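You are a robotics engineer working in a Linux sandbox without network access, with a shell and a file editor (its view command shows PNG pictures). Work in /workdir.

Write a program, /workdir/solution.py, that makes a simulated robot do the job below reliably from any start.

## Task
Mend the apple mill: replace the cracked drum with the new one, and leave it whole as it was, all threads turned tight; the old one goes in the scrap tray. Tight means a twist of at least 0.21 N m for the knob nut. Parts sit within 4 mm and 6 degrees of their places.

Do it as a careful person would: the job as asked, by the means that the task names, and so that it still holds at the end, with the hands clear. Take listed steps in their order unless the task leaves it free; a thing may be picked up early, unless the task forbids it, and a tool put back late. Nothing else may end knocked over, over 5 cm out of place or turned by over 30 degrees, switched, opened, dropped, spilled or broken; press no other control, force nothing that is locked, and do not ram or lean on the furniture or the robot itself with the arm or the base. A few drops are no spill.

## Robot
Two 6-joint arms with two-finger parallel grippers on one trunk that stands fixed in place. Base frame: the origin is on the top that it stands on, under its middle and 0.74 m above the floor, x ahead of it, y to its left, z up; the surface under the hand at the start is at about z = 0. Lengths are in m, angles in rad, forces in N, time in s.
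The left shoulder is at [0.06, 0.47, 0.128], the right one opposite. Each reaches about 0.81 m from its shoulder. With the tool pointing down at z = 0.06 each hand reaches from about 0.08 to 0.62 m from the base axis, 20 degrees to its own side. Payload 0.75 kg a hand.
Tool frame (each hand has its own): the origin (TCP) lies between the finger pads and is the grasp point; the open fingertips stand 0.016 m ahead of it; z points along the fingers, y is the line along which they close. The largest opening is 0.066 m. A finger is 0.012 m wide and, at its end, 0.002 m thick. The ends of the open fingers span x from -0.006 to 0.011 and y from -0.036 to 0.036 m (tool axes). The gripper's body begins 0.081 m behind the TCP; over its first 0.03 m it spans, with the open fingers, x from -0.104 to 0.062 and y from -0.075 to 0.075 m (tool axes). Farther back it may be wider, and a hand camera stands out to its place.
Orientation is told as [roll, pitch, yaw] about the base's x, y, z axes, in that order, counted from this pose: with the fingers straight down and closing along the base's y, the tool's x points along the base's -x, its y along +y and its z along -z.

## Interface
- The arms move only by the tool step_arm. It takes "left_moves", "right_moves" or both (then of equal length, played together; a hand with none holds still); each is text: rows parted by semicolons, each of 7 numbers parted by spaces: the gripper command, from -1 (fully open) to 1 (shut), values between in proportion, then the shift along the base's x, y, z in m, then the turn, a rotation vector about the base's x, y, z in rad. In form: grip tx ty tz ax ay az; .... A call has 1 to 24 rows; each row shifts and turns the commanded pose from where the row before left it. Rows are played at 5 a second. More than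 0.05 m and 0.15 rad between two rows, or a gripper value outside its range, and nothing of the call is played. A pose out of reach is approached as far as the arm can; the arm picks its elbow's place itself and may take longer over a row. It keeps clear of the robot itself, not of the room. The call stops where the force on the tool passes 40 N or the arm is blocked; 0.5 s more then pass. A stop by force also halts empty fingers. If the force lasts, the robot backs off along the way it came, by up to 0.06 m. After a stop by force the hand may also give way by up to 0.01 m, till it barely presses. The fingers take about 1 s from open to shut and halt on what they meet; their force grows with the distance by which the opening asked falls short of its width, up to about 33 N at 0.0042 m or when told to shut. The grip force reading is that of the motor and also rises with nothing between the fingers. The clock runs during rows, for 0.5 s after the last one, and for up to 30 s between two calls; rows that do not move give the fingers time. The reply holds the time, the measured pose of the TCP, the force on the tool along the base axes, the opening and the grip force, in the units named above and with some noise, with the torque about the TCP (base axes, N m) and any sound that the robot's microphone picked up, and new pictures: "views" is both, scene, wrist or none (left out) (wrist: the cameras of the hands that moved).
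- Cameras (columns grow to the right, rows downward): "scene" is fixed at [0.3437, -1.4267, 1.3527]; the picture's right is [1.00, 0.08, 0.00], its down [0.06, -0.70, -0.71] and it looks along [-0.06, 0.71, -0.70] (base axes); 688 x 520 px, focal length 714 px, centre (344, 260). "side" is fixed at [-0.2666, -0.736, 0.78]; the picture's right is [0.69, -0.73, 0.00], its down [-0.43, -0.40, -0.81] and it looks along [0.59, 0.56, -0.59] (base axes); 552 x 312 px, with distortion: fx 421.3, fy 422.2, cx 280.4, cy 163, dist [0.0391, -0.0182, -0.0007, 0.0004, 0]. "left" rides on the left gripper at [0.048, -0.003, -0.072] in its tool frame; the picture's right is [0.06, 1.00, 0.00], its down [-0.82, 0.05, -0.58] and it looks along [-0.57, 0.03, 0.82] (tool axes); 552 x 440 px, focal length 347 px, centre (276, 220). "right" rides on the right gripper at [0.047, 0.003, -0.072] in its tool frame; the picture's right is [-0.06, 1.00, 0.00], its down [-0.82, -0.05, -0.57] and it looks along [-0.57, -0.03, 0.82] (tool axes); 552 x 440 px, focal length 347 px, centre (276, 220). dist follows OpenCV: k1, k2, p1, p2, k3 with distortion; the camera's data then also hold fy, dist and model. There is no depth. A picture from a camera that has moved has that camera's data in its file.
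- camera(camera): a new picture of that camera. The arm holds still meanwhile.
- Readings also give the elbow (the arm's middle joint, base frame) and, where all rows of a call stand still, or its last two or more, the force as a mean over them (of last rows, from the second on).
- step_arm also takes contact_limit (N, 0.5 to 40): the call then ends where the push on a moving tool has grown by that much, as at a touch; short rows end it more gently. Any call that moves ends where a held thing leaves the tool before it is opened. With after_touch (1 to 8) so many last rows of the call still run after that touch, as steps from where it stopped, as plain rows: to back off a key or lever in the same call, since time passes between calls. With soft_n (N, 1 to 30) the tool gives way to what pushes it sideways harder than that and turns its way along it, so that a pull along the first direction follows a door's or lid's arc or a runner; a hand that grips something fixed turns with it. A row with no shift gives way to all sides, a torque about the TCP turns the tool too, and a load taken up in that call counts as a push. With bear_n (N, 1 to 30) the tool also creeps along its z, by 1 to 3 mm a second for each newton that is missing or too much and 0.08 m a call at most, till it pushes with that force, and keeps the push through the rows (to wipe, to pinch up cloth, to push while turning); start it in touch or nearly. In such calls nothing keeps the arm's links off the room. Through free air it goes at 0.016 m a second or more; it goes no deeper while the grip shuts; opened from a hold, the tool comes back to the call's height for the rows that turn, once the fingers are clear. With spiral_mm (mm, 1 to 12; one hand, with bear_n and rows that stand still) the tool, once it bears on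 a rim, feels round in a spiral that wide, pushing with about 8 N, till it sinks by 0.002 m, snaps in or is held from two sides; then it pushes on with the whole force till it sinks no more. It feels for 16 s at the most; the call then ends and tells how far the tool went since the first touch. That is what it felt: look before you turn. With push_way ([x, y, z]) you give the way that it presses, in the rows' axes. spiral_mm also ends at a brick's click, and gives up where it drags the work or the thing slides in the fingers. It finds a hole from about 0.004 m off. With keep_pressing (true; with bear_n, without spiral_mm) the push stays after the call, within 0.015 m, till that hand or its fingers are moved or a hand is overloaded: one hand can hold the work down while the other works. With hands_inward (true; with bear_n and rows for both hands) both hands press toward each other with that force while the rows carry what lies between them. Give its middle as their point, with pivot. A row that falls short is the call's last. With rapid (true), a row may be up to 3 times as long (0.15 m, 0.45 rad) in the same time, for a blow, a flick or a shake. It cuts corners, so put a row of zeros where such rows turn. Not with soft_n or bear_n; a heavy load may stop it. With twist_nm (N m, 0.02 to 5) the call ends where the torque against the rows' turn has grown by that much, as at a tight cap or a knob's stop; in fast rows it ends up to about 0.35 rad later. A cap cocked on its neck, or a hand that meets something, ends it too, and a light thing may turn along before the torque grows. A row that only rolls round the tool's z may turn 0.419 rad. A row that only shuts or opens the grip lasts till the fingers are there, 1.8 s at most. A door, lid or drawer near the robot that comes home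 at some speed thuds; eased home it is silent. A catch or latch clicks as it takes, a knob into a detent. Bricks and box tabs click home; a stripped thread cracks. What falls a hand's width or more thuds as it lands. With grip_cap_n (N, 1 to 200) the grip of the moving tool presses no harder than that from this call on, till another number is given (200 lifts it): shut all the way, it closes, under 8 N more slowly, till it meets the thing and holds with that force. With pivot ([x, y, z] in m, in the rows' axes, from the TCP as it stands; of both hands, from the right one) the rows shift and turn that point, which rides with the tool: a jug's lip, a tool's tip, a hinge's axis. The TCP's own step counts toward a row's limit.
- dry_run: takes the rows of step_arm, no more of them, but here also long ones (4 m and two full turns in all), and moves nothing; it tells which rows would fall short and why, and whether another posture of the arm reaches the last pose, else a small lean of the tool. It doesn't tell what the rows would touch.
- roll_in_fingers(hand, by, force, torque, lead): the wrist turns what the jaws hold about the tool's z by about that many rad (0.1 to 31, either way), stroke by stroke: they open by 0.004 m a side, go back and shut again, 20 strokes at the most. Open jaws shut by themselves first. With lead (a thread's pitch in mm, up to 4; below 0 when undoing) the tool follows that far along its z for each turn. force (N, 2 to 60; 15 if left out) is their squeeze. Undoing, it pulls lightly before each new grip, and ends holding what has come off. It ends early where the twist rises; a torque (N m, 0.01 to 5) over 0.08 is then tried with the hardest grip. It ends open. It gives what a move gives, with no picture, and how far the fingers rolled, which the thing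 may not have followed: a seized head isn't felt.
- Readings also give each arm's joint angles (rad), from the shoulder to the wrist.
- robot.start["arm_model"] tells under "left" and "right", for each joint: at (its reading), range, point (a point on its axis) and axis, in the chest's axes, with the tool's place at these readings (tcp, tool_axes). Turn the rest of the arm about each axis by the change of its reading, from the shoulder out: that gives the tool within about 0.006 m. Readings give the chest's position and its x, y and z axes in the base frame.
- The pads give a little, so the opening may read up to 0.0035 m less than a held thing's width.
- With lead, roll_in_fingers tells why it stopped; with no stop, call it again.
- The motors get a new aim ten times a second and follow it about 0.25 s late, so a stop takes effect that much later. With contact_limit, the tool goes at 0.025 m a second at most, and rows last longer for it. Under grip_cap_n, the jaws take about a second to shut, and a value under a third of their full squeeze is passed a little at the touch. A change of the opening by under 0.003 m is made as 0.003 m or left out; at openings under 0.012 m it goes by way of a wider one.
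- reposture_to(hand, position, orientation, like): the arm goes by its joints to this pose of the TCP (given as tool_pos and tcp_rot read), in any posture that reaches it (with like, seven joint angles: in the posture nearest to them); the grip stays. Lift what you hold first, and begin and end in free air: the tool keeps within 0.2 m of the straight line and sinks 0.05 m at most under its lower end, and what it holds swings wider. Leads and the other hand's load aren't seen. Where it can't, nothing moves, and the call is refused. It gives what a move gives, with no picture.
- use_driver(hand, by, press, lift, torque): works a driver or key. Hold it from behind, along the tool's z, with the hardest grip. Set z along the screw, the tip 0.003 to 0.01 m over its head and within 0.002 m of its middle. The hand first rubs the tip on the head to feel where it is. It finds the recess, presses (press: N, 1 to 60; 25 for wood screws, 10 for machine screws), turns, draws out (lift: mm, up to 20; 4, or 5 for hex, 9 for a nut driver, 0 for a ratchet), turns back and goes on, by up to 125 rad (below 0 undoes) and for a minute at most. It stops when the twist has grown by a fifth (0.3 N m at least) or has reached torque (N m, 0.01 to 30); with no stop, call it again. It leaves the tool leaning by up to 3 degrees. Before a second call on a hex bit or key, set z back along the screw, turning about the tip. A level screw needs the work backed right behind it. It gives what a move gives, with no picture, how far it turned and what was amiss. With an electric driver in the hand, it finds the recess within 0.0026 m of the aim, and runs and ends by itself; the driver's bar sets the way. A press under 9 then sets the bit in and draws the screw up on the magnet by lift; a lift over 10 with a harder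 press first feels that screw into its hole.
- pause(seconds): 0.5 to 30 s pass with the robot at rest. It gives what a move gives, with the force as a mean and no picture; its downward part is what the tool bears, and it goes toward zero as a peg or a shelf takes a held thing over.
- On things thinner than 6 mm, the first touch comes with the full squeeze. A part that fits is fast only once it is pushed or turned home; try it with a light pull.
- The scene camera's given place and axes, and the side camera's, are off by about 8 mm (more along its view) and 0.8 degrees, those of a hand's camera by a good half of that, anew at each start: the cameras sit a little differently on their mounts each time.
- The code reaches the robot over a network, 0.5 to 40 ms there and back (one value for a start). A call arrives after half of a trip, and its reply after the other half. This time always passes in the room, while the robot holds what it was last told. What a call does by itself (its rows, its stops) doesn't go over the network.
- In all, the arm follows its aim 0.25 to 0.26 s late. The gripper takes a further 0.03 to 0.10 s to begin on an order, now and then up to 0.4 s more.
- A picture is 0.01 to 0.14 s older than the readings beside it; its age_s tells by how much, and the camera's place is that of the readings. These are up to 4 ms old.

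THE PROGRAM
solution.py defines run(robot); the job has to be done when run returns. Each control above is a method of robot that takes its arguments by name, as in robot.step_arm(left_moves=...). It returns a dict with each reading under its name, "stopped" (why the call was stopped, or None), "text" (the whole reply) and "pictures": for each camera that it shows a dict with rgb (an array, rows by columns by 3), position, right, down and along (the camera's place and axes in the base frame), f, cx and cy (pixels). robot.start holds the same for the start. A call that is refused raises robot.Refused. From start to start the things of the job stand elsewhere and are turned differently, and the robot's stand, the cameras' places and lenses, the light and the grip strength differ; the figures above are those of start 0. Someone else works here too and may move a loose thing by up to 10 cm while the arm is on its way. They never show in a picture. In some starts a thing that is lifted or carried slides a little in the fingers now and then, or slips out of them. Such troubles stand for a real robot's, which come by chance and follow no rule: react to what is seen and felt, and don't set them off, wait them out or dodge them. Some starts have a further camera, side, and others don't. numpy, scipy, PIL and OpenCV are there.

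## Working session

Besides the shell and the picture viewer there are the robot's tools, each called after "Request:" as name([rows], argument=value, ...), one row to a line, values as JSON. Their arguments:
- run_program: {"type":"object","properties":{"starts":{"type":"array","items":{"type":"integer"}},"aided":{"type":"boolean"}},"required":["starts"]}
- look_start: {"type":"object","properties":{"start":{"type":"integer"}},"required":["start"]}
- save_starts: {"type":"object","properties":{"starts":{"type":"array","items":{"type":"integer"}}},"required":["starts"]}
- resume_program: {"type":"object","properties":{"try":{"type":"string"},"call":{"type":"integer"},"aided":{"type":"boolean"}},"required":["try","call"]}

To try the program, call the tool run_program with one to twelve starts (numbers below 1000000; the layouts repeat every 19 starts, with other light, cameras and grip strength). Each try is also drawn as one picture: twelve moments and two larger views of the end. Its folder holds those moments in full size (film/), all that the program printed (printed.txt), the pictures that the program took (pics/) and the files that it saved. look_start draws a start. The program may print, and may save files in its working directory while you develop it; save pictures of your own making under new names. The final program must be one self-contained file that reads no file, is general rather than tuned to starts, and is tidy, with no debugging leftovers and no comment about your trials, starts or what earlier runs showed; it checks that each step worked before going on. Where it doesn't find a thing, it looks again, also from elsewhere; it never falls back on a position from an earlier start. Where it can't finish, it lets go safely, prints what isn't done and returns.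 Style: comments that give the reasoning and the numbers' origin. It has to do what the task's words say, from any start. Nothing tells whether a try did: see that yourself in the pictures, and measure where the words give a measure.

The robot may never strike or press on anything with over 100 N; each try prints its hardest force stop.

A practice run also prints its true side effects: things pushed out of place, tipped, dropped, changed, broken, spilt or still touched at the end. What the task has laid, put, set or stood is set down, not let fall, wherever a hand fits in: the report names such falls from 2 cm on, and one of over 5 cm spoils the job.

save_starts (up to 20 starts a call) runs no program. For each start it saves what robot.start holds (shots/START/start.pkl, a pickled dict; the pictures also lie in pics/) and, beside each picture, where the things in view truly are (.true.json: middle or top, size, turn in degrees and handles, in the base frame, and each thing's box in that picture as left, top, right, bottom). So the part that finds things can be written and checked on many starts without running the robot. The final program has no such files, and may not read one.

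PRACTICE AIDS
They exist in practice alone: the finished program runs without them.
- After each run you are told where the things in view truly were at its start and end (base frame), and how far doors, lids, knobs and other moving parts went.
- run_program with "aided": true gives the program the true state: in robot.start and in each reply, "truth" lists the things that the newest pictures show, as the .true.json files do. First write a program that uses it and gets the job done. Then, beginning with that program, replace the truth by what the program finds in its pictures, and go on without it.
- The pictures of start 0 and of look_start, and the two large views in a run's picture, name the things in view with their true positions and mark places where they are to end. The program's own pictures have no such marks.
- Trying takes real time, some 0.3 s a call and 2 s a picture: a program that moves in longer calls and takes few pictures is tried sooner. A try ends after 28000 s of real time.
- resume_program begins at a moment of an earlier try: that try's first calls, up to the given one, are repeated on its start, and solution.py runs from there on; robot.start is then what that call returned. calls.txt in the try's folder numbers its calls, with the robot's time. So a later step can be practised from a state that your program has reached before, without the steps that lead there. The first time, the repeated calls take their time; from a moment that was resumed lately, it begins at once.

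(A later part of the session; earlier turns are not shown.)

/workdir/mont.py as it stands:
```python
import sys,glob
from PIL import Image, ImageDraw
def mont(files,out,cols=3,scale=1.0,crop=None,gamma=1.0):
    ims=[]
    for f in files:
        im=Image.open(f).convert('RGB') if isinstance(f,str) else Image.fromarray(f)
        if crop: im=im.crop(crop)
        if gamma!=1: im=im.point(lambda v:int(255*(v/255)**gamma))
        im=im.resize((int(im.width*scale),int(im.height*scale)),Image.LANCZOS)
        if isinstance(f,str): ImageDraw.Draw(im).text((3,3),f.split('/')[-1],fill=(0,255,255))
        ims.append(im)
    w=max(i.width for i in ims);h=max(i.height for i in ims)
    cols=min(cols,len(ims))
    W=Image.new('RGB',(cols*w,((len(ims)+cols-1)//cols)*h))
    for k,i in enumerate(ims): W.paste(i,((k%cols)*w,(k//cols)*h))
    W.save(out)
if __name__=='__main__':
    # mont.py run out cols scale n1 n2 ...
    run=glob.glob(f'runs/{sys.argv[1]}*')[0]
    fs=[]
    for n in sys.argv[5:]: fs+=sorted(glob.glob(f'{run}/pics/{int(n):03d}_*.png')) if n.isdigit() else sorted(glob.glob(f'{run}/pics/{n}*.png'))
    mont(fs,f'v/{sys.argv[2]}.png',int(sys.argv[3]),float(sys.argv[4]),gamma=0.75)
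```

```bash
cd /workdir; cut -c1-175 runs/035_start0/log.txt | sed -n '/STEP 5/,$p' | grep -v "went" | head -220
```

```text
313 STEP 5 take off a bearing cap t 547.7
313  choose bearing cap left from [14.7 58.0 124.7 180.0 -15.0 0.0] e0.4 to [-172.2 199.2 34.7 180.0 -15.0 -45.0] e0.4 0.3s
323   mill l ok 0.77/375 jump [-0.2 0.1 -0.4 -0.2 -0.0 0.1]
323   see bearing cap ok 0.82/141 0.82  d [0.4 -0.0 0.7 0.0 0.1 0.1] err [0.4 -0.0 0.7] y-90.0 t0 
326   mill l ok 0.79/407 jump [0.1 0.0 -0.1 0.1 0.1 0.1]
326   see bearing cap ok 0.80/162 0.80  d [0.1 -0.0 -0.1 -0.0 -0.1 0.0] err [0.5 -0.0 0.6] y-90.0 t0 
328   closed 13.7 F 33
329   push miss [-0.2 0.5 -5.1 0.5 0.2 0.0] F [2.0 -3.5 -7.4]
329  choose bearing cap left from [15.7 58.6 176.2 -179.3 -14.8 0.2] e0.7 to [-171.8 198.8 35.1 180.0 -15.0 -45.0] e0.4 0.0s
333   held bearing cap ok 0.84/179 0.84  d [-0.6 -0.1 -1.2 -0.1 -0.2 0.3] err [0.3 1.8 0.4] y-135.0 t1 
335   push miss [0.1 0.4 -0.6 0.2 -0.1 0.0] F [-1.5 -1.7 1.7]
336   push miss [0.4 -0.2 0.5 0.2 -0.1 0.0] F [0.4 -0.4 3.1]
337   push miss [0.8 -1.7 3.8 -0.4 -0.2 -0.1] F [-0.8 3.1 13.2]
342   see bearing cap ok 0.83/150 0.84  d [-0.4 0.3 0.3 0.5 0.5 0.2] err [0.0 1.9 -0.0] y-135.0 t0 
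342 CHECKPOINT s06
342 STEP 6 take off a bearing cap t 603.5
342  choose bearing cap right from [-20.9 -58.0 126.4 180.0 15.0 180.0] e0.4 to [147.2 -84.7 36.4 180.0 15.0 90.0] e0.4 0.3s
351   mill r ok 0.83/195 jump [0.3 -0.4 0.5 -0.1 -0.1 -0.0]
351   see bearing cap ok 0.79/116 0.82  d [-0.2 -0.0 0.4 -0.1 0.2 -0.1] err [-0.2 0.0 0.4] y-90.0 t0 
354   mill r ok 0.82/213 jump [0.3 0.5 -0.6 -0.1 -0.1 -0.0]
354   see bearing cap ok 0.81/145 0.81  d [-0.1 -0.0 0.1 -0.1 0.1 -0.0] err [-0.3 0.0 0.5] y-90.0 t0 
358   closed 13.7 F 33
359   push miss [-0.8 -1.6 -4.6 -0.6 0.5 0.2] F [1.5 1.0 -6.6]
359  choose bearing cap right from [-21.4 -59.8 177.5 -179.1 14.5 -179.4] e0.3 to [147.2 -85.0 35.9 180.0 15.0 90.0] e0.4 0.0s
364   held bearing cap ok 0.85/152 0.85  d [-0.2 0.3 0.1 -0.4 -0.3 0.1] err [0.5 0.0 0.8] y180.0 t0 
366   push miss [-0.3 0.6 -0.1 -0.1 0.3 -0.1] F [1.6 0.6 0.3]
367   push miss [0.3 0.0 0.4 -0.1 0.3 -0.2] F [0.1 0.9 2.7]
368   push miss [0.3 0.2 4.2 -0.1 -0.2 -0.1] F [2.4 3.7 12.8]
373   see bearing cap ok 0.77/114 0.76  d [0.1 0.2 0.5 0.1 0.2 -0.0] err [0.7 0.6 0.8] y180.0 t0 
373 CHECKPOINT s07
373 STEP 7 lay the cracked drum in the scrap tray t 664.3
382   see scrap tray ok 0.61/175 0.62  d [-0.1 0.9 -2.2 -1.3 2.4 0.5] err [1.7 2.0 -2.8] y-90.0 t0 
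382  choose cracked drum left from [0.0 0.7 98.0 -180.0 -15.0 -90.0] e1.0 to [177.7 280.3 32.9 177.5 -16.3 -89.4] e0.4 0.8s
388   mill l ok 0.74/282 jump [0.4 -0.0 0.2 0.0 0.1 0.1]
388   see cracked drum ok 0.81/386 0.81  d [0.1 0.0 -0.4 0.1 -0.2 -0.3] err [0.0 -0.1 -0.5] y-90.0 t0 
391   mill l ok 0.72/282 jump [0.1 -0.0 -0.3 -0.0 0.0 0.0]
391   see cracked drum ok 0.76/429 0.75  d [0.0 0.1 -0.1 -0.2 0.3 0.2] err [0.1 -0.0 -0.5] y-90.0 t0 
398   closed 46.2 F 32
399   push miss [-0.1 1.3 -4.9 0.6 0.2 0.1] F [0.4 -2.2 -6.2]
399  choose cracked drum left from [0.5 2.3 126.5 179.8 -14.3 -90.0] e1.2 to [177.8 280.5 35.2 177.5 -16.3 -89.4] e0.4 0.1s
404   held cracked drum ok 0.80/442 0.80  d [0.6 -0.1 -1.5 0.5 0.1 -0.1] err [0.5 -0.8 0.8] y-90.0 t3 
404   see scrap tray ok 0.55/138 0.50  d [-0.5 -1.5 2.9 1.2 -2.8 0.4] err [0.6 0.3 0.2] y-90.0 t0 
411   held cracked drum ok 0.82/452 0.82  d [-0.0 -0.0 -0.0 0.0 -0.0 0.0] err [0.6 0.1 1.0] y-90.0 t1 
411   see scrap tray ok 0.60/170 0.60  d [-0.3 0.2 -0.1 0.3 0.2 -0.2] err [0.3 0.4 0.1] y-90.0 t0 
413   push miss [-0.3 -0.2 0.1 -0.0 -0.1 0.3] F [0.6 0.3 1.9]
414   push miss [0.3 -0.7 0.7 -0.0 -0.0 0.4] F [2.8 -1.0 6.6]
415   push miss [1.2 -1.9 4.7 -0.4 -0.4 0.4] F [0.2 2.0 11.6]
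420   see scrap tray ok 0.56/210 0.55  d [0.6 -0.8 0.4 -0.2 -1.9 0.0] err [0.6 -0.3 0.5] y-90.0 t0 
420   see cracked drum ok 0.30/141 0.49 WIDE d [-14.2 -5.9 -1.5 1.2 11.6 -0.1] err [0.5 -5.6 0.0] y-90.0 t34 
420 CHECKPOINT s08
420 STEP 8 lay in the new drum t 748.9
426   see new drum ok 0.77/359 0.77  d [0.6 -0.7 -0.4 0.4 -0.2 0.5] err [0.2 -0.2 -0.3] y27.0 t0 0.77 0.77 0.46 0.51 0.46 0.76 0.50 0.46 0.67 0.67 0.68 0.46
426  choose new drum right from [133.7 33.0 32.7 179.6 0.1 -153.5] e0.4 to [0.0 -6.5 99.0 180.0 0.0 90.0] e0.5 0.1s
434   see new drum ok 0.74/401 0.74  d [0.5 -0.6 -0.6 -0.5 -0.3 -0.1] err [0.8 -0.8 -0.8] y27.0 t0 
437   see new drum ok 0.58/322 0.58  d [-0.2 0.1 0.4 0.3 0.3 -0.0] err [0.5 -0.8 -0.5] y27.0 t0 
444   closed 46.2 F 33
445   push miss [-0.7 -2.1 -4.6 -0.7 0.2 0.1] F [1.8 2.4 -8.0]
445  choose new drum right from [133.0 30.5 48.9 -179.9 -0.6 -153.3] e0.5 to [0.0 -6.3 100.3 180.0 0.0 90.0] e0.5 0.0s
451   mill r ok 0.77/117 jump [-0.0 -0.0 0.4 -0.0 0.1 0.1]
451   held new drum ok 0.59/350 0.60  d [-0.1 -0.1 -0.3 1.1 -0.1 0.2] err [-0.5 -0.3 0.2] y-90.0 t1 
454   mill r ok 0.75/179 jump [0.2 0.3 -0.3 -0.2 0.1 -0.1]
454   held new drum ok 0.58/348 0.58  d [0.0 0.0 -0.1 0.1 -0.0 -0.0] err [0.1 0.0 0.2] y-90.0 t1 
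456   push miss [-0.2 -0.5 0.2 -0.1 0.0 0.0] F [0.0 0.2 0.8]
457   push miss [0.0 -0.0 -0.1 -0.0 0.0 -0.1] F [0.5 2.8 3.2]
458   push miss [0.1 0.1 3.8 0.2 -0.1 -0.1] F [0.1 2.5 12.7]
463   mill r ok 0.79/274 jump [-0.1 0.0 0.1 0.1 -0.0 -0.0]
463   see new drum ok 0.73/366 0.73  d [-0.4 -0.0 -0.1 -0.3 -6.5 0.0] err [-0.3 -0.1 -0.1] y-90.0 t6 
463 CHECKPOINT s09
463 STEP 9 put back the bearing cap t 833.8
463  choose bearing cap left from [-171.4 197.5 34.6 179.9 -14.7 -44.8] e0.3 to [14.7 58.0 124.7 180.0 -15.0 0.0] e0.4 0.2s
472   see bearing cap ok 0.83/154 0.83  d [0.1 -0.1 0.0 0.0 0.2 0.1] err [0.2 1.8 0.0] y-135.0 t0 
475   see bearing cap ok 0.81/179 0.81  d [0.3 -0.2 0.5 -0.2 -0.5 0.1] err [0.4 1.6 0.5] y-135.0 t0 
482   closed 13.7 F 33
483   push miss [0.1 1.9 -2.7 0.6 0.4 -0.1] F [0.3 -0.1 -8.4]
483  choose bearing cap left from [-171.5 199.3 52.6 -179.7 -14.5 -45.2] e0.3 to [14.1 58.0 125.1 180.0 -15.0 0.0] e0.4 0.0s
487   mill l ok 0.80/178 jump [-0.2 0.2 0.2 0.0 -0.1 -0.0]
487   held bearing cap ok 0.80/172 0.80  d [0.3 0.0 -0.7 0.0 -0.1 -0.1] err [0.2 -0.4 0.4] y-90.0 t0 
493   mill l ok 0.73/201 jump [0.0 -0.2 -0.2 -0.0 0.0 0.0]
493   held bearing cap ok 0.71/154 0.77  d [0.1 -0.1 -0.1 0.1 0.1 0.0] err [0.8 -0.2 1.1] y-90.0 t0 
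494   push miss [0.7 -0.4 2.6 0.2 -0.2 0.0] F [4.6 -13.9 0.6]
495   mill l ok 0.65/186 jump [-0.4 0.0 -0.0 0.0 -0.0 -0.0]
495   held bearing cap ok 0.70/148 0.74  d [0.1 0.1 -0.1 -0.3 0.2 -0.1] err [0.5 -0.3 0.9] y-90.0 t0 
496   push miss [0.6 -0.1 1.9 -0.2 -0.1 0.2] F [-1.8 -0.7 1.1]
497   mill l ok 0.71/175 jump [-0.0 -1.2 -0.3 0.3 -0.0 0.1]
497   held bearing cap ok 0.77/161 0.78  d [0.1 -0.1 -0.2 0.2 0.3 0.0] err [0.6 -1.1 0.6] y-90.0 t1 
498   push miss [0.5 -0.5 -0.5 0.1 -0.1 0.0] F [4.6 -15.0 -0.2]
499   mill l ok 0.72/178 jump [0.3 -0.1 0.4 0.1 0.0 -0.0]
499   held bearing cap ok 0.77/159 0.80  d [-0.0 -0.1 0.0 0.1 0.0 0.1] err [0.7 -1.4 1.2] y-90.0 t1 
500   push miss [0.7 -0.2 2.4 0.1 -0.1 -0.0] F [3.2 -11.9 -0.2]
501   mill l ok 0.83/216 jump [-0.2 0.7 -0.1 -0.5 0.1 -0.0]
501   held bearing cap ok 0.80/169 0.81  d [-0.0 0.0 -0.0 -0.1 0.1 -0.0] err [0.5 0.4 1.5] y-90.0 t1 
502   push miss [0.1 0.4 0.2 0.1 0.2 0.2] F [-1.8 3.7 -1.0]
503   mill l ok 0.80/225 jump [0.2 0.1 -0.3 0.0 0.0 -0.0]
503   held bearing cap ok 0.76/154 0.77  d [-0.1 0.1 0.3 -0.2 -0.3 0.0] err [0.2 -0.5 0.7] y-90.0 t1 
504   push miss [0.8 -0.3 3.3 -0.1 -0.1 0.3] F [0.5 -0.2 3.9]
505   mill l ok 0.74/229 jump [0.1 0.3 0.0 0.1 -0.1 0.1]
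505   held bearing cap ok 0.76/152 0.78  d [0.1 -0.1 -0.0 0.1 0.4 -0.0] err [1.0 -0.3 1.2] y-90.0 t0 
510   mill l ok 0.85/435 jump [0.2 0.1 0.2 -0.1 0.1 -0.0]
510   see bearing cap ok 0.80/130 0.81  d [-0.3 -0.0 -0.4 0.0 0.9 -0.1] err [0.8 -0.3 0.7] y-90.0 t0 
510 CHECKPOINT s10
510 STEP 10 put back the bearing cap t 920.7
510  choose bearing cap right from [147.7 -87.7 36.8 180.0 -0.0 89.8] e0.0 to [-17.7 -58.0 126.0 180.0 0.0 180.0] e0.0 0.1s
519   see bearing cap ok 0.76/134 0.76  d [-0.1 -0.2 0.0 0.2 -0.0 -0.0] err [0.5 0.4 0.9] y180.0 t0 
522   see bearing cap ok 0.75/158 0.75  d [-0.2 -0.0 -0.1 -0.2 0.1 0.1] err [0.4 0.4 0.8] y180.0 t0 
526   closed 13.7 F 33
527   push miss [-1.7 -1.2 -5.2 -0.3 0.5 -0.1] F [0.5 0.3 -8.2]
527  choose bearing cap right from [145.4 -89.4 50.3 -179.7 0.5 89.8] e0.0 to [-17.6 -58.0 125.7 180.0 0.0 180.0] e0.0 0.0s
531   mill r ok 0.73/101 jump [0.1 0.8 1.3 -0.2 -0.0 -0.0]
531   held bearing cap ok 0.79/161 0.79  d [0.5 0.2 -0.9 -0.2 0.3 -0.0] err [-0.3 0.6 1.4] y-90.0 t1 
534   mill r ok 0.68/44 jump [0.1 -0.2 -0.4 -0.1 0.0 0.2]
534   held bearing cap ok 0.75/152 0.75  d [-0.0 -0.0 0.0 0.1 0.0 0.1] err [0.1 0.4 1.2] y-90.0 t0 
540   mill r ok 0.68/46 jump [-0.1 0.2 0.0 0.1 -0.1 -0.1]
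540   held bearing cap ok 0.79/158 0.79  d [0.0 0.0 0.1 -0.0 0.1 -0.0] err [-0.1 0.8 1.9] y-90.0 t0 
543   mill r ok 0.72/42 jump [0.0 0.1 0.0 -0.1 -0.1 0.1]
543   held bearing cap ok 0.75/152 0.75  d [-0.0 -0.0 -0.1 0.1 -0.1 -0.0] err [0.0 0.9 1.6] y-90.0 t0 
544   push miss [-0.3 0.5 1.0 0.1 0.0 0.1] F [-0.4 1.7 1.4]
545   mill r ok 0.62/45 jump [-0.1 -0.1 -0.1 0.0 0.1 -0.0]
545   held bearing cap ok 0.75/150 0.75  d [0.0 0.0 -0.0 -0.1 0.0 0.0] err [-0.4 0.4 1.9] y-90.0 t0 
546   push miss [-0.1 0.4 1.1 0.1 0.1 0.0] F [-0.3 1.4 1.0]
547   mill r ok 0.58/37 jump [-0.2 -0.6 -0.9 0.2 -0.2 0.0]
547   held bearing cap ok 0.74/148 0.75  d [-0.0 0.0 -0.0 -0.0 -0.0 -0.0] err [-0.2 -0.1 0.2] y-90.0 t0 
548   push miss [0.1 0.2 0.5 0.3 -0.1 0.1] F [-0.9 1.3 1.8]
549   mill r ok 0.64/45 jump [0.6 0.4 0.3 -0.0 0.5 -0.0]
549   held bearing cap ok 0.79/160 0.79  d [0.0 0.0 -0.1 -0.0 0.1 0.0] err [-0.5 0.7 0.6] y-90.0 t0 
550   push miss [0.2 0.5 0.9 0.3 -0.1 -0.1] F [0.3 1.5 0.9]
551   mill r ok 0.79/72 jump [-0.4 -0.6 -0.2 0.1 -0.2 0.0]
551   held bearing cap ok 0.75/152 0.75  d [0.0 -0.1 -0.0 0.1 -0.0 0.0] err [-0.1 -0.1 0.7] y-90.0 t0 
552   push miss [-0.5 0.2 1.0 -0.0 0.0 0.3] F [0.5 0.4 0.9]
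553   mill r ok 0.82/84 jump [0.3 0.1 0.0 -0.0 -0.1 0.0]
553   held bearing cap ok 0.77/151 0.76  d [0.0 0.0 0.0 0.0 0.2 -0.0] err [-0.2 0.5 0.4] y-90.0 t0 
554   push miss [0.4 0.5 2.9 -0.0 0.1 0.0] F [0.1 0.2 9.1]
555   mill r ok 0.75/71 jump [-0.2 0.1 -0.0 -0.0 -0.0 -0.0]
555   held bearing cap ok 0.75/148 0.75  d [0.1 0.0 0.2 0.0 0.1 -0.1] err [-0.8 0.5 0.7] y-90.0 t0 
560   mill r ok 0.60/176 jump [0.1 -0.1 0.4 0.1 0.1 -0.1]
560   see bearing cap ok 0.57/98 0.59  d [0.3 -0.0 -0.2 -0.1 0.1 -0.1] err [-0.5 0.5 0.5] y-90.0 t0 
560 CHECKPOINT s11
560 STEP 11 put back the spacer ring t 1010.8
560  choose spacer ring right from [-26.3 -236.1 36.6 178.6 19.9 89.6] e1.1 to [-1.5 -77.3 99.9 -173.0 19.8 -87.7] e0.7 0.5s
565   see spacer ring ok 0.67/54 0.67  d [0.3 0.2 0.4 0.2 -0.9 -0.2] err [0.2 -0.6 -0.1] y180.0 t90 
568   see spacer ring ok 0.60/66 0.60  d [-0.1 -0.2 0.2 -0.2 -0.3 0.2] err [0.1 -0.7 0.1] y180.0 t90 
571   closed 22.8 F 33
572   push miss [-1.7 -2.6 -1.0 -0.2 0.4 0.1] F [0.6 0.3 -6.1]
572  choose spacer ring right from [-28.2 -239.4 45.6 177.8 20.3 89.8] e1.2 to [-1.5 -77.4 100.0 -173.0 19.8 -87.7] e0.7 0.1s
578   mill r ok 0.74/245 jump [0.3 -1.2 0.8 0.2 0.3 0.1]
578   held spacer ring ok 0.71/68 0.73  d [0.8 0.0 -1.1 0.3 0.4 0.3] err [-0.2 -1.0 0.3] y2.0 t90 
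578   see new drum ok 0.70/84 0.75  d [-0.0 -0.4 0.9 0.1 -0.2 0.1] err [-0.2 -0.5 0.7] y-90.0 t7 
581   mill r ok 0.71/263 jump [-0.2 0.4 -0.2 -0.1 -0.1 -0.0]
581   held spacer ring ok 0.68/66 0.70  d [-0.1 0.0 0.2 -0.9 0.1 0.2] err [-0.1 -0.3 0.9] y2.0 t90 
581   see new drum ok 0.74/91 0.77  d [-0.0 0.1 -0.0 -0.0 -0.3 -0.0] err [-0.3 -0.4 0.7] y-90.0 t7 
582   push miss [-0.6 0.2 0.1 -0.1 -0.3 -0.1] F [-2.8 -5.0 0.6]
583   mill r ok 0.67/260 jump [0.2 0.2 -0.0 0.0 -0.0 0.0]
583   held spacer ring ok 0.65/58 0.66  d [0.1 -0.0 -0.1 -0.5 0.0 0.2] err [0.7 -0.4 0.1] y1.0 t90 
583   see new drum ok 0.63/89 0.64  d [0.1 -0.2 0.0 -0.0 -0.6 -0.0] err [-0.2 -0.6 0.8] y-90.0 t7 
584   push miss [-0.7 -0.7 -0.0 -0.2 0.0 -0.3] F [-3.3 -5.5 -1.1]
585   mill r ok 0.65/268 jump [-0.2 0.3 0.0 -0.0 -0.1 -0.0]
585   held spacer ring ok 0.54/49 0.54  d [0.2 0.0 -0.3 0.9 0.0 -0.3] err [-0.1 -0.6 1.2] y0.0 t90 
585   see new drum ok 0.65/99 0.66  d [-0.2 0.1 -0.2 0.3 -0.3 -0.1] err [-0.4 -0.5 0.5] y-90.0 t8 
586   push miss [-0.5 -0.7 0.2 -0.0 -0.1 -0.1] F [-3.3 -4.9 -1.2]
587   mill r ok 0.57/249 jump [0.0 -0.0 0.0 -0.0 -0.0 0.1]
587   held spacer ring NO 0.41/34 0.40  d [0.0 0.0 0.0 0.0 0.0 0.0] err [0.2 -0.5 0.7] y2.0 t90 
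587   see new drum ok 0.69/113 0.70  d [-0.1 -0.3 0.3 -0.4 -1.4 0.1] err [-0.5 -0.8 0.9] y-90.0 t9 
588   push miss [-0.2 -1.1 -0.2 -0.1 -0.1 0.2] F [-3.1 -5.8 -2.3]
589   mill r ok 0.70/297 jump [0.1 0.1 0.3 0.0 0.1 0.0]
589   held spacer ring ok 0.48/32 0.52  d [-0.1 -0.2 0.4 0.2 -3.0 -1.0] err [0.7 -0.7 0.9] y2.0 t90 
589   see new drum ok 0.74/157 0.75  d [-0.0 0.2 -0.2 0.2 -0.4 0.1] err [-0.4 -0.6 0.6] y-90.0 t10 
594   mill r ok 0.81/431 jump [-0.1 0.2 -0.3 -0.1 -0.1 -0.1]
594   see new drum ok 0.67/198 0.65  d [0.0 0.2 0.1 -0.0 -0.5 -0.1] err [-0.5 -0.3 0.8] y-90.0 t10 
594   see spacer ring ok 0.75/51 0.76  d [-0.2 -0.1 -0.4 -2.9 0.9 -1.4] err [-0.5 -0.6 1.6] y0.0 t90 
594 CHECKPOINT s12
594 STEP 12 put back the handwheel t 1071.1
594  choose handwheel right from [-26.9 -290.4 103.2 179.9 -13.1 179.6] e0.3 to [-9.1 -91.4 137.9 -180.0 -4.7 180.0] e0.0 0.1s
598   see handwheel ok 0.82/143 0.82  d [-0.2 0.0 0.2 -0.3 -1.9 0.4] err [0.5 -0.3 1.6] y2.0 t90 
601   see handwheel ok 0.82/167 0.85  d [-0.4 0.0 0.4 0.2 -0.3 -0.1] err [0.1 -0.3 1.9] y2.0 t90 
604   closed 11.4 F 32
605   push miss [-1.1 -1.3 -1.6 -0.5 0.3 -0.0] F [-0.2 0.6 -6.7]
605  choose handwheel right from [-30.7 -291.9 119.7 -179.9 -11.1 179.7] e0.2 to [-9.3 -91.4 137.4 -180.0 -4.7 180.0] e0.0 0.0s
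609   mill r ok 0.91/111 jump [-0.1 0.4 0.9 -0.2 0.0 -0.0]
609   held handwheel ok 0.85/137 0.84  d [-0.8 -0.0 0.4 0.3 0.6 -0.0] err [-0.0 -0.1 1.6] y-1.0 t90 
609   see new drum ok 0.54/32 0.59  d [0.6 0.5 -1.5 0.1 0.3 0.1] err [0.2 0.2 -0.8] y-90.0 t10 
612   mill r ok 0.69/126 jump [-0.2 0.1 -0.4 -0.1 0.0 -0.2]
612   held handwheel ok 0.85/136 0.84  d [0.0 0.1 -0.0 -0.1 0.0 -0.0] err [-0.2 -0.2 1.1] y5.0 t91 
612   see new drum ok 0.59/34 0.51  d [-0.4 0.1 0.9 -0.1 -0.7 -0.2] err [-0.3 0.3 0.1] y-90.0 t10 
618   mill r ok 0.71/131 jump [0.1 0.1 -0.2 -0.1 0.0 0.1]
618   held handwheel ok 0.84/134 0.84  d [-0.0 0.0 0.1 -0.0 0.0 0.0] err [-0.0 0.6 0.9] y2.0 t90 
618   see new drum ok 0.63/38 0.55  d [0.1 0.2 -0.1 0.1 -0.1 0.0] err [-0.2 0.4 0.0] y-90.0 t10 
624   mill r ok 0.72/136 jump [0.0 0.0 0.2 0.0 -0.0 0.0]
624   held handwheel ok 0.84/135 0.85  d [0.0 -0.0 -0.0 0.0 0.0 0.0] err [-0.1 0.3 0.5] y4.0 t91 
624   see new drum ok 0.61/35 0.64  d [0.0 0.2 -0.2 0.0 0.2 0.0] err [-0.1 0.6 -0.2] y-90.0 t10 
625   push miss [0.4 -0.9 0.5 -0.1 -0.1 -0.1] F [-3.9 -7.6 -2.5]
626   mill r ok 0.68/159 jump [0.2 -0.2 -0.4 0.1 -0.0 0.2]
626   held handwheel ok 0.83/135 0.83  d [0.0 -0.0 -0.0 0.0 0.0 0.0] err [0.4 0.3 0.8] y3.0 t91 
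626   see new drum ok 0.65/42 0.68  d [0.2 0.5 0.1 -0.3 -0.7 0.2] err [0.2 0.1 0.0] y-90.0 t11 
627   push miss [0.6 -0.2 0.2 0.0 0.2 -0.2] F [-3.8 -7.0 -3.5]
628   mill r ok 0.71/154 jump [-0.0 -0.1 0.2 0.2 -0.1 -0.0]
628   held handwheel ok 0.82/125 0.82  d [-0.0 0.1 -0.8 -0.1 0.7 -0.0] err [-0.0 -0.2 1.5] y1.0 t90 
628   see new drum ok 0.69/87 0.69  d [-0.1 0.0 0.2 0.2 0.6 0.1] err [0.1 0.2 0.2] y-90.0 t11 
629   push miss [1.1 -0.1 0.7 0.2 0.1 -0.4] F [-3.7 -7.4 -2.1]
630   mill r ok 0.76/171 jump [-0.0 -0.0 -0.3 0.0 -0.0 -0.1]
630   held handwheel ok 0.82/124 0.81  d [-0.0 0.1 0.0 -0.1 -0.1 -0.0] err [0.4 0.2 1.5] y0.0 t90 
630   see new drum ok 0.74/104 0.73  d [0.2 -0.0 -0.0 0.0 -0.4 0.1] err [0.3 0.1 0.1] y-90.0 t11 
636   mill r ok 0.79/253 jump [-0.4 -0.3 0.1 0.1 0.2 0.0]
636   see new drum ok 0.75/219 0.75  d [-0.3 0.2 0.3 0.6 -11.0 -0.4] err [-0.1 0.3 0.3] y-90.0 t11 
636   see handwheel ok 0.79/139 0.80  d [-1.1 -0.1 -1.2 0.0 -11.0 -0.1] err [0.1 0.5 0.6] y0.0 t90 
636 CHECKPOINT s13
636 STEP 13 put back the hopper t 1138.8
636  choose hopper right from [296.7 -88.5 48.0 179.9 -14.5 0.2] e0.7 to [-2.4 -42.9 165.4 180.0 -15.0 0.0] e0.4 0.0s
642   see hopper ok 0.66/269 0.66  d [0.2 0.4 0.3 0.1 0.1 -0.1] err [0.1 -0.3 0.7] y-90.0 t0 
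645   see hopper ok 0.59/238 0.59  d [0.0 -0.1 -0.0 0.0 0.1 0.1] err [0.2 -0.4 0.6] y-90.0 t0 
650   closed 5.1 F 33
651   push miss [-2.4 -0.8 -5.0 -0.4 0.8 0.0] F [1.2 1.2 -5.6]
651  choose hopper right from [295.5 -86.9 66.6 180.0 -13.8 0.1] e0.8 to [-1.4 -42.9 169.5 180.0 -15.0 0.0] e0.4 0.0s
656   mill r ok 0.86/37 jump [0.1 0.4 0.2 0.1 0.0 -0.0]
656   held hopper ok 0.80/248 0.80  d [0.1 0.2 -0.2 -0.2 0.7 -0.1] err [-0.6 0.5 0.5] y-90.0 t1 
661   mill r NO 0.52/8 jump [0.0 0.0 0.0 0.0 0.0 0.0]
661   held hopper ok 0.70/219 0.70  d [-0.2 0.1 0.3 -0.1 -0.6 -0.0] err [-0.4 -0.1 0.6] y-90.0 t0 
662   push miss [0.1 -0.0 0.5 -0.0 0.1 0.0] F [1.6 4.4 2.1]
663   mill r NO 0.36/2 jump [0.0 0.0 0.0 0.0 0.0 0.0]
663   held hopper ok 0.68/211 0.67  d [-0.0 -0.0 -0.0 0.0 0.1 -0.0] err [-0.0 0.0 0.4] y-90.0 t0 
664   push miss [0.1 -0.2 -1.2 -0.0 -0.1 -0.0] F [0.4 2.2 2.4]
665   mill r NO 0.22/1 jump [0.0 0.0 0.0 0.0 0.0 0.0]
```

View /workdir/runs/035_start0/film.png

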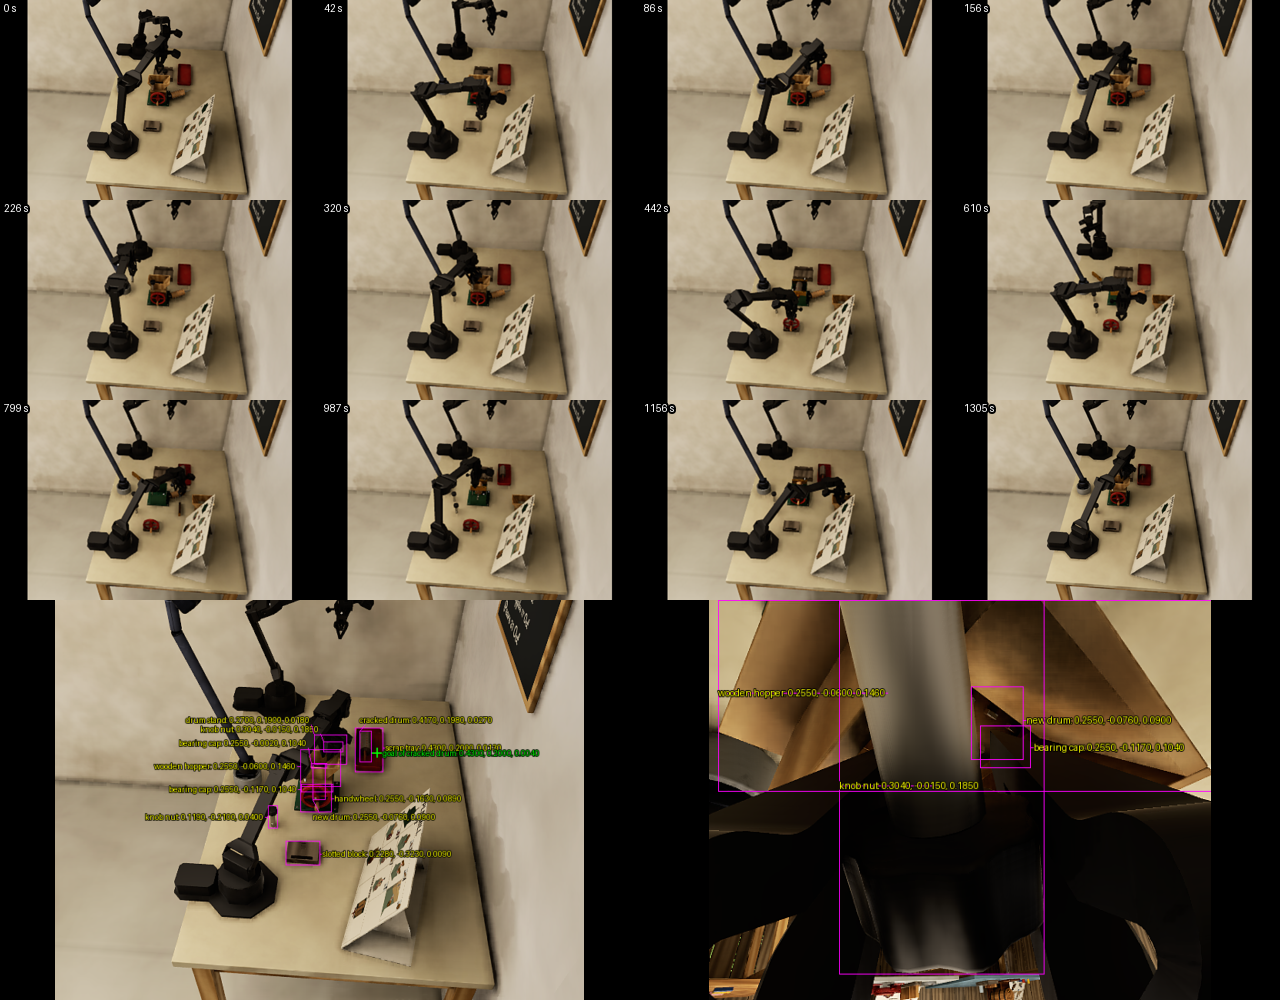

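```bash
cd /workdir; cut -c1-175 runs/035_start0/log.txt | sed -n '/^666/,$p' | head -90
```

```text
666   push miss [0.2 0.4 2.3 -0.1 -0.3 0.1] F [-1.0 2.6 12.2]
667   mill r NO 0.22/1 jump [0.0 0.0 0.0 0.0 0.0 0.0]
667   held hopper ok 0.55/164 0.66 WIDE d [-0.1 -0.5 -1.4 0.6 1.2 0.2] err [-0.8 0.6 1.5] y-90.0 t0 
672   mill r ok 0.77/322 jump [-1.6 -0.7 0.3 0.5 -0.9 0.1]
672   see hopper ok 0.79/309 0.79  d [-0.1 -0.1 0.1 -0.1 1.3 0.2] err [-0.1 0.6 1.6] y-90.0 t0 
672 CHECKPOINT s14
672 STEP 14 put back the knob nut t 1201.3
672  choose knob nut right from [-165.4 -43.4 75.4 179.4 3.6 20.0] e0.0 to [36.0 58.0 198.0 180.0 0.0 -22.5] e2.4 0.3s
676   went r [-162.6 -41.8 125.3 179.4 3.6 20.0] miss [-0.9 0.4 3.1 -0.7 1.0 -0.1]
677   see knob nut ok 0.78/84 0.79  d [-0.0 0.7 -0.8 0.6 1.0 0.3] err [-1.4 -1.1 3.0] y-47.0 t0 
680   see knob nut ok 0.62/86 0.63  d [-1.3 -0.4 -1.5 -0.2 0.7 0.1] err [-2.2 -1.4 1.4] y-47.0 t0 
683   closed 29.5 F 33
684   push miss [0.1 -2.0 -2.5 -0.4 0.1 0.1] F [-0.8 0.6 -5.3]
684  choose knob nut right from [-164.4 -45.5 90.4 -180.0 5.3 20.3] e0.0 to [36.0 58.0 198.4 180.0 0.0 -22.5] e2.2 0.1s
688   went r [34.9 55.7 237.5 -178.0 -0.1 -22.5] miss [1.2 0.4 1.3 0.2 -0.3 -0.4]
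689   mill r ok 0.59/140 jump [-0.6 0.4 0.9 0.0 -0.2 -0.1]
689   held knob nut ok 0.65/85 0.66  d [5.1 0.7 1.1 -0.6 5.6 0.3] err [-0.8 1.1 -0.4] y-91.0 t6 
690   roll -1.118 tq -0.01 lag -0.005 z 239.0 open 29.5 [-1.3 -1.9 -2.8]
697   mill r ok 0.63/281 jump [-0.4 0.9 0.2 -0.3 -0.1 0.4]
697   held knob nut NO 0.40/53 0.43  d [0.0 0.0 0.0 0.0 0.0 0.0] err [-2.2 -0.5 0.2] y-26.0 t2 
704   mill r ok 0.64/290 jump [0.3 0.4 -0.2 -0.1 0.1 -0.1]
704   held knob nut ok 0.18/25 0.48 WIDE d [12.5 -4.0 -5.0 3.2 11.8 -1.8] err [-3.4 -0.3 -1.0] y-25.0 t10 
705    !! step_arm stopped in row 10 (right hand): the force on the tool passed its limit at 51 N (the readings are from after the stop); the commanded pose is now the measure
705 PRINT Trying again: the right arm stopped: stopped in row 10 (right hand): the force on the tool passed its limit at 51 N (the readings are from after the stop); the comma
705  choose knob nut right from [17.7 41.0 185.0 177.5 16.0 39.2] einf to [32.7 56.5 196.7 177.0 17.4 -159.3] e0.5 0.0s
710   went r [32.7 56.5 235.9 177.0 17.4 -159.3] miss [0.1 -2.0 5.7 -0.5 0.6 -0.7]
711   mill r NO 0.43/106 jump [0.0 0.0 0.0 0.0 0.0 0.0]
711   held knob nut NO 0.19/29 0.33 WIDE d [0.0 0.0 0.0 0.0 0.0 0.0] err [17.8 9.7 -23.6] y135.0 t10 
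712   roll -3.562 tq 0.06 lag -0.006 z 242.6 open 23.0 [-3.4 -7.6 -5.6]
720   mill r NO 0.47/155 jump [0.0 0.0 0.0 0.0 0.0 0.0]
720   held knob nut NO 0.14/18 0.23 WIDE d [0.0 0.0 0.0 0.0 0.0 0.0] err [-18.7 -22.0 -27.2] y-20.0 t28 
724    !! step_arm None right hand out of reach, approached as far as the arm can: row 1 (row 1: joint 5 at its end (1 is at the shoulder); short by 0.007 m and 0.052 rad)
724 PRINT Trying again: the right arm stopped: out of reach.
724  choose knob nut right from [24.6 16.8 177.4 175.7 21.4 43.5] einf to [32.7 56.5 196.7 177.0 17.4 -159.3] e0.5 0.0s
724 PRINT Trying again: the right arm has no clear way.
724  choose knob nut right from [24.6 16.8 177.4 175.7 21.4 43.5] einf to [32.7 56.5 196.7 177.0 17.4 -159.3] e0.5 0.0s
724 PRINT Trying again: the right arm has no clear way.
724  choose knob nut right from [24.6 16.8 177.4 175.7 21.4 43.5] einf to [32.7 56.5 196.7 177.0 17.4 -159.3] e0.5 0.0s
724 PRINT Trying again: the right arm has no clear way.
724  choose knob nut right from [24.6 16.8 177.4 175.7 21.4 43.5] einf to [32.7 56.5 196.7 177.0 17.4 -159.3] e0.5 0.0s
724 PRINT Trying again: the right arm has no clear way.
724 PRINT FAILED step 14 put back the knob nut Traceback (most recent call last):
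  File "solution.py", line 1915, in run
    b.bring(part,place)
    ~~~~~~~^^^^^^^^^^^^
  File "solution.py", line 1765, in bring
    raise Trouble(f"the {thing.name} could not be put in its place")
<run_path>.Trouble: the knob nut could not be put in its place
```

```bash
cd /workdir; cat mv.py lib.py | head -80; python3 mv.py 035_start0 3 0.8 677 680 689 697 704 711; sed -n 684,706p runs/035_start0/calls.txt
```

```text
# mv.py RUN COLS SCALE n|name ...   -> v/a.png
import sys
from lib import *
from mont import mont
run=sys.argv[1]; ns=[]
for a in sys.argv[4:]:
    ns+=[a] if a.isdigit() else [f.split('view_')[1][:4] for f in sorted(glob.glob(f'runs/{run}*/view_*_{a}*.pkl'))]
ims=[]
for n in ns:
    v=loadview(run,n); ims.append(label(overlay(v,v.d.get('marks',[]),float(sys.argv[3])),v.name))
mont(ims,'v/a.png',int(sys.argv[2]))
import glob,os
_d=os.path.dirname(os.path.abspath(__file__))
for _f in sorted(glob.glob(_d+'/src/*.py')): exec(compile(open(_f).read(),_f,'exec'))
np.set_printoptions(precision=2,suppress=True,linewidth=200)
import json,pickle,time
from PIL import Image
def loadpic(path):
    c=json.load(open(path+'.json')); c['rgb']=np.array(Image.open(path+'.png').convert('RGB')); return c
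def overlay(view,outs,scale=2,crop=None,gamma=0.7):
    im=(255*(view.rgb/255.)**gamma).astype(np.uint8); im=cv2.resize(im,None,fx=scale,fy=scale,interpolation=cv2.INTER_CUBIC)
    cols=[(0,255,255),(255,0,255),(0,255,0),(60,60,255),(255,255,255)]
    for k,o in enumerate(outs):
        px=o if isinstance(o,np.ndarray) else o.pixels
        for p in px:
            q=(p+.5)*scale-.5; cv2.circle(im,(int(q[0]*8),int(q[1]*8)),8,cols[k%5],-1,cv2.LINE_AA,3)
    if crop: im=im[int(crop[1]*scale):int(crop[3]*scale),int(crop[0]*scale):int(crop[2]*scale)]
    return im

def loadview(run,n,tint=None):
    f=sorted(glob.glob(f'{_d}/runs/{run}/view_{int(n):04d}_*.pkl') or glob.glob(f'{_d}/runs/{run}*/view_{int(n):04d}_*.pkl'))[0]; d=pickle.load(open(f,'rb'))
    rgb=cv2.imdecode(d['png'],1); C=d['camera']
    v=View(dict(rgb=rgb,f=d['f'],cx=d['centre'][0]+.5,cy=d['centre'][1]+.5,position=C[:3,3]/1000,right=C[:3,0],down=C[:3,1],along=C[:3,2]),np.r_[d.get('tint',(0,0)),0][:3] if tint is None else tint); v.camera=C
    v.blind=np.unpackbits(d['blind'])[:v.blind.size].reshape(v.blind.shape)>0; v.d=d; v.name=f.split('/')[-1][5:-4]
    return v
def d6(c): return np.r_[c[:3], c[3:] / DEG]
def label(im,t):
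    im=np.ascontiguousarray(im); cv2.putText(im,t,(4,14),0,.5,(0,255,255),1); return im
684 1219.3 s step_arm
685 1224.7 s step_arm
686 1228.5 s step_arm
687 1230.4 s step_arm
688 1231.1 s reposture_to
689 1231.8 s step_arm
690 1233.9 s step_arm
691 1236.2 s step_arm
692 1237.5 s step_arm
693 1238.8 s step_arm
694 1240.1 s step_arm
695 1241.5 s step_arm
696 1242.8 s step_arm
697 1243.5 s step_arm
698 1245.5 s step_arm
699 1247.0 s step_arm
700 1249.1 s step_arm
701 1251.2 s step_arm
702 1253.3 s step_arm
703 1255.6 s step_arm
704 1256.4 s step_arm
705 1259.8 s step_arm
706 1263.2 s step_arm
```

View /workdir/v/a.png

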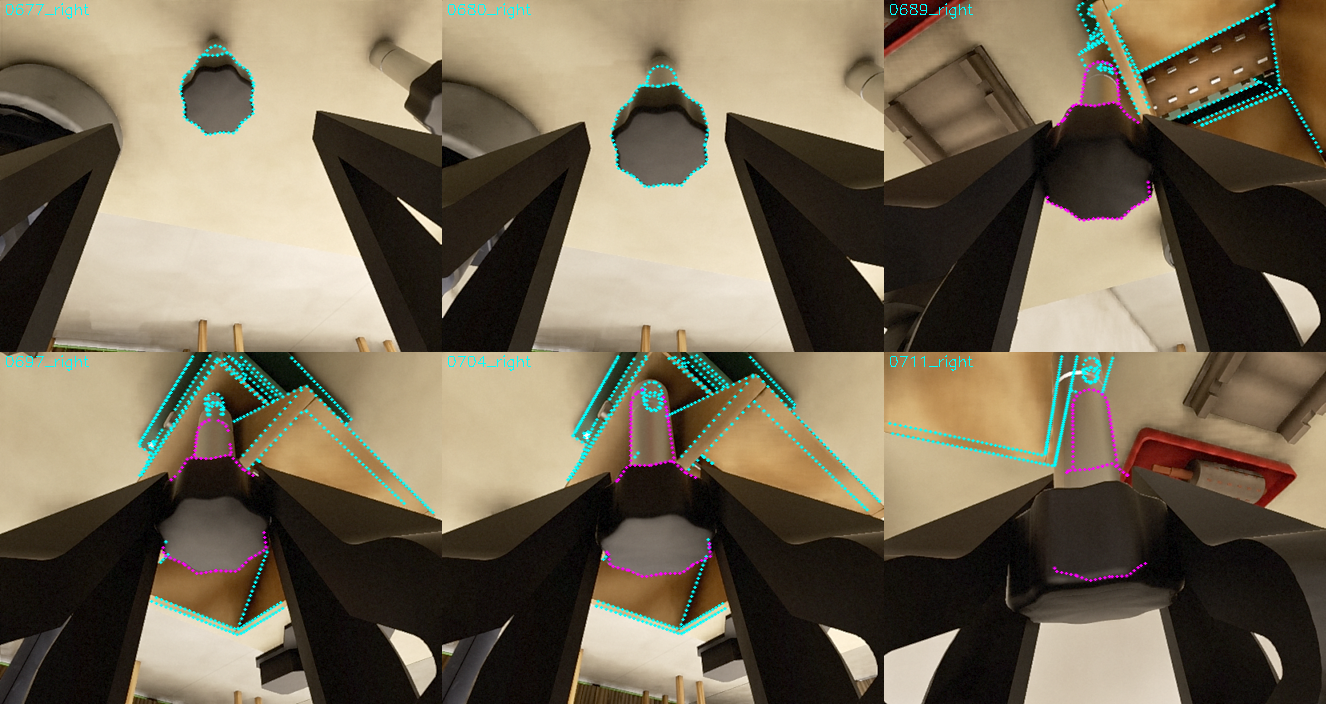

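```bash
cd /workdir; ls -l --time-style=full-iso runs/035_start0/view_0274* runs/035_start0/view_0720* runs/035_start0/film.png; sed -n 629,637p runs/035_start0/calls.txt; python3 mv.py 035_start0 3 0.8 463 594 630 636 420 667
```

```text
-rw-r--r-- 1 agent agent 1202364 1970-01-01 00:00:00.000000000 +0000 runs/035_start0/film.png
-rw-r--r-- 1 agent agent  356987 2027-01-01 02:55:58.523369411 +0000 runs/035_start0/view_0274_right.pkl
-rw-r--r-- 1 agent agent  365245 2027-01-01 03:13:15.710035659 +0000 runs/035_start0/view_0720_right.pkl
629 1128.0 s step_arm
630 1128.7 s step_arm
631 1133.1 s step_arm
632 1133.8 s step_arm
633 1134.9 s step_arm
634 1137.0 s step_arm
635 1138.1 s step_arm
636 1138.8 s step_arm
637 1141.0 s step_arm
```

View /workdir/v/a.png

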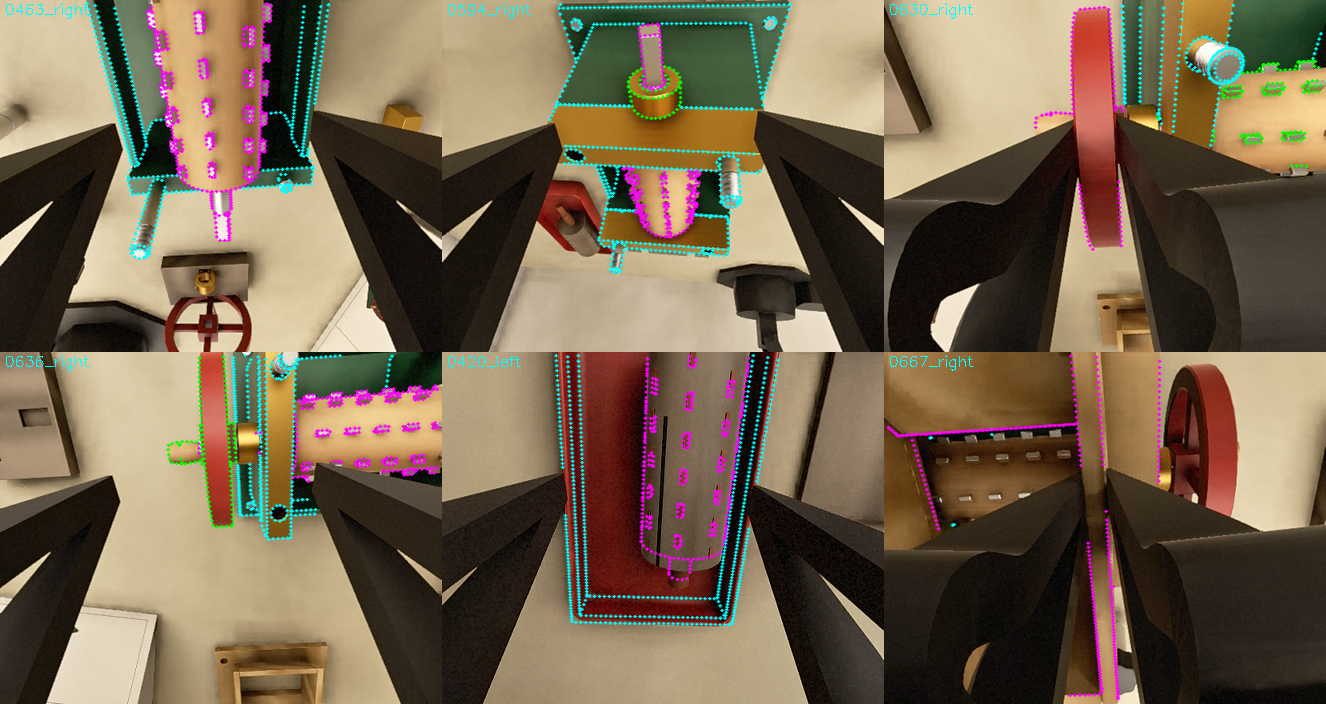

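```bash
cd /workdir; for d in runs/033* runs/034*; do echo $d; ls -l --time-style=full-iso $d/view_* | awk '{print $7,$9}' | sed -n '1p;$p'; done; ls runs; grep -c . runs/035_start0/calls.txt; ls runs/035_start0/pics | wc -l; ls runs/035_start0/view* | wc -l; du -sh runs; df -h /workdir | tail -1
```

```text
runs/033_start0
02:29:23.000899388 runs/033_start0/view_0010_left.pkl
02:30:45.012512532 runs/033_start0/view_0059_right.pkl
runs/033_start3
02:29:16.360126067 runs/033_start3/view_0006_left.pkl
02:30:43.946617918 runs/033_start3/view_0057_right.pkl
runs/034_start0
02:33:59.448370774 runs/034_start0/view_0010_left.pkl
02:43:36.755842248 runs/034_start0/view_0301_right.pkl
002_start8
003_start8
004_start4
004_start8
004_start9
005_start8
006_start8
007_start8
008_start8
009_start8
010_start8
011_start8
012_start8
013_start8
014_start8
015_start8
016_start8
017_start8
018_start8
019_start8
020_start8
021_start8
022_start2
022_start4
022_start8
022_start9
023_start4
024_start4
025_start8
026_start8
027_start8
028_start8
029_start8
030_start8
031_start8
032_start1
032_start12
032_start5
032_start7
033_start0
033_start3
034_start0
035_start0
724
172
85
557M	runs
/dev/vda        252G  2.1G   80G   3% /
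```

```bash
cd /workdir; for d in runs/032* runs/022*; do echo $d; ls -lt --time-style=full-iso $d/*.pkl | awk '{print $7,$9}' | sed -n '1p;$p'; tail -1 $d/calls.txt; done; ls runs/035_start0/pics | head -5
```

```text
runs/032_start1
01:10:16.550603343 runs/032_start1/survey.pkl
01:09:07.847069242 runs/032_start1/view_0008_s.pkl
33 80.5 s step_arm
runs/032_start12
01:10:15.683190529 runs/032_start12/survey.pkl
01:09:05.532187419 runs/032_start12/view_0008_s.pkl
33 80.3 s step_arm
runs/032_start5
01:10:14.438674330 runs/032_start5/survey.pkl
01:09:03.478499038 runs/032_start5/view_0008_s.pkl
33 77.1 s step_arm
runs/032_start7
01:10:15.444846449 runs/032_start7/survey.pkl
01:09:05.172248244 runs/032_start7/view_0008_s.pkl
33 77.8 s step_arm
runs/022_start2
22:47:27.942969403 runs/022_start2/log.pkl
22:47:27.942969403 runs/022_start2/log.pkl
237 460.3 s step_arm
runs/022_start4
22:47:27.831758401 runs/022_start4/log.pkl
22:47:27.831758401 runs/022_start4/log.pkl
237 462.8 s step_arm
runs/022_start8
22:47:27.754969411 runs/022_start8/log.pkl
22:47:27.754969411 runs/022_start8/log.pkl
237 453.8 s step_arm
runs/022_start9
22:47:30.074969312 runs/022_start9/log.pkl
22:47:30.074969312 runs/022_start9/log.pkl
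237 460.8 s step_arm
309_right.json
309_right.png
314_right.json
314_right.png
317_right.json
```

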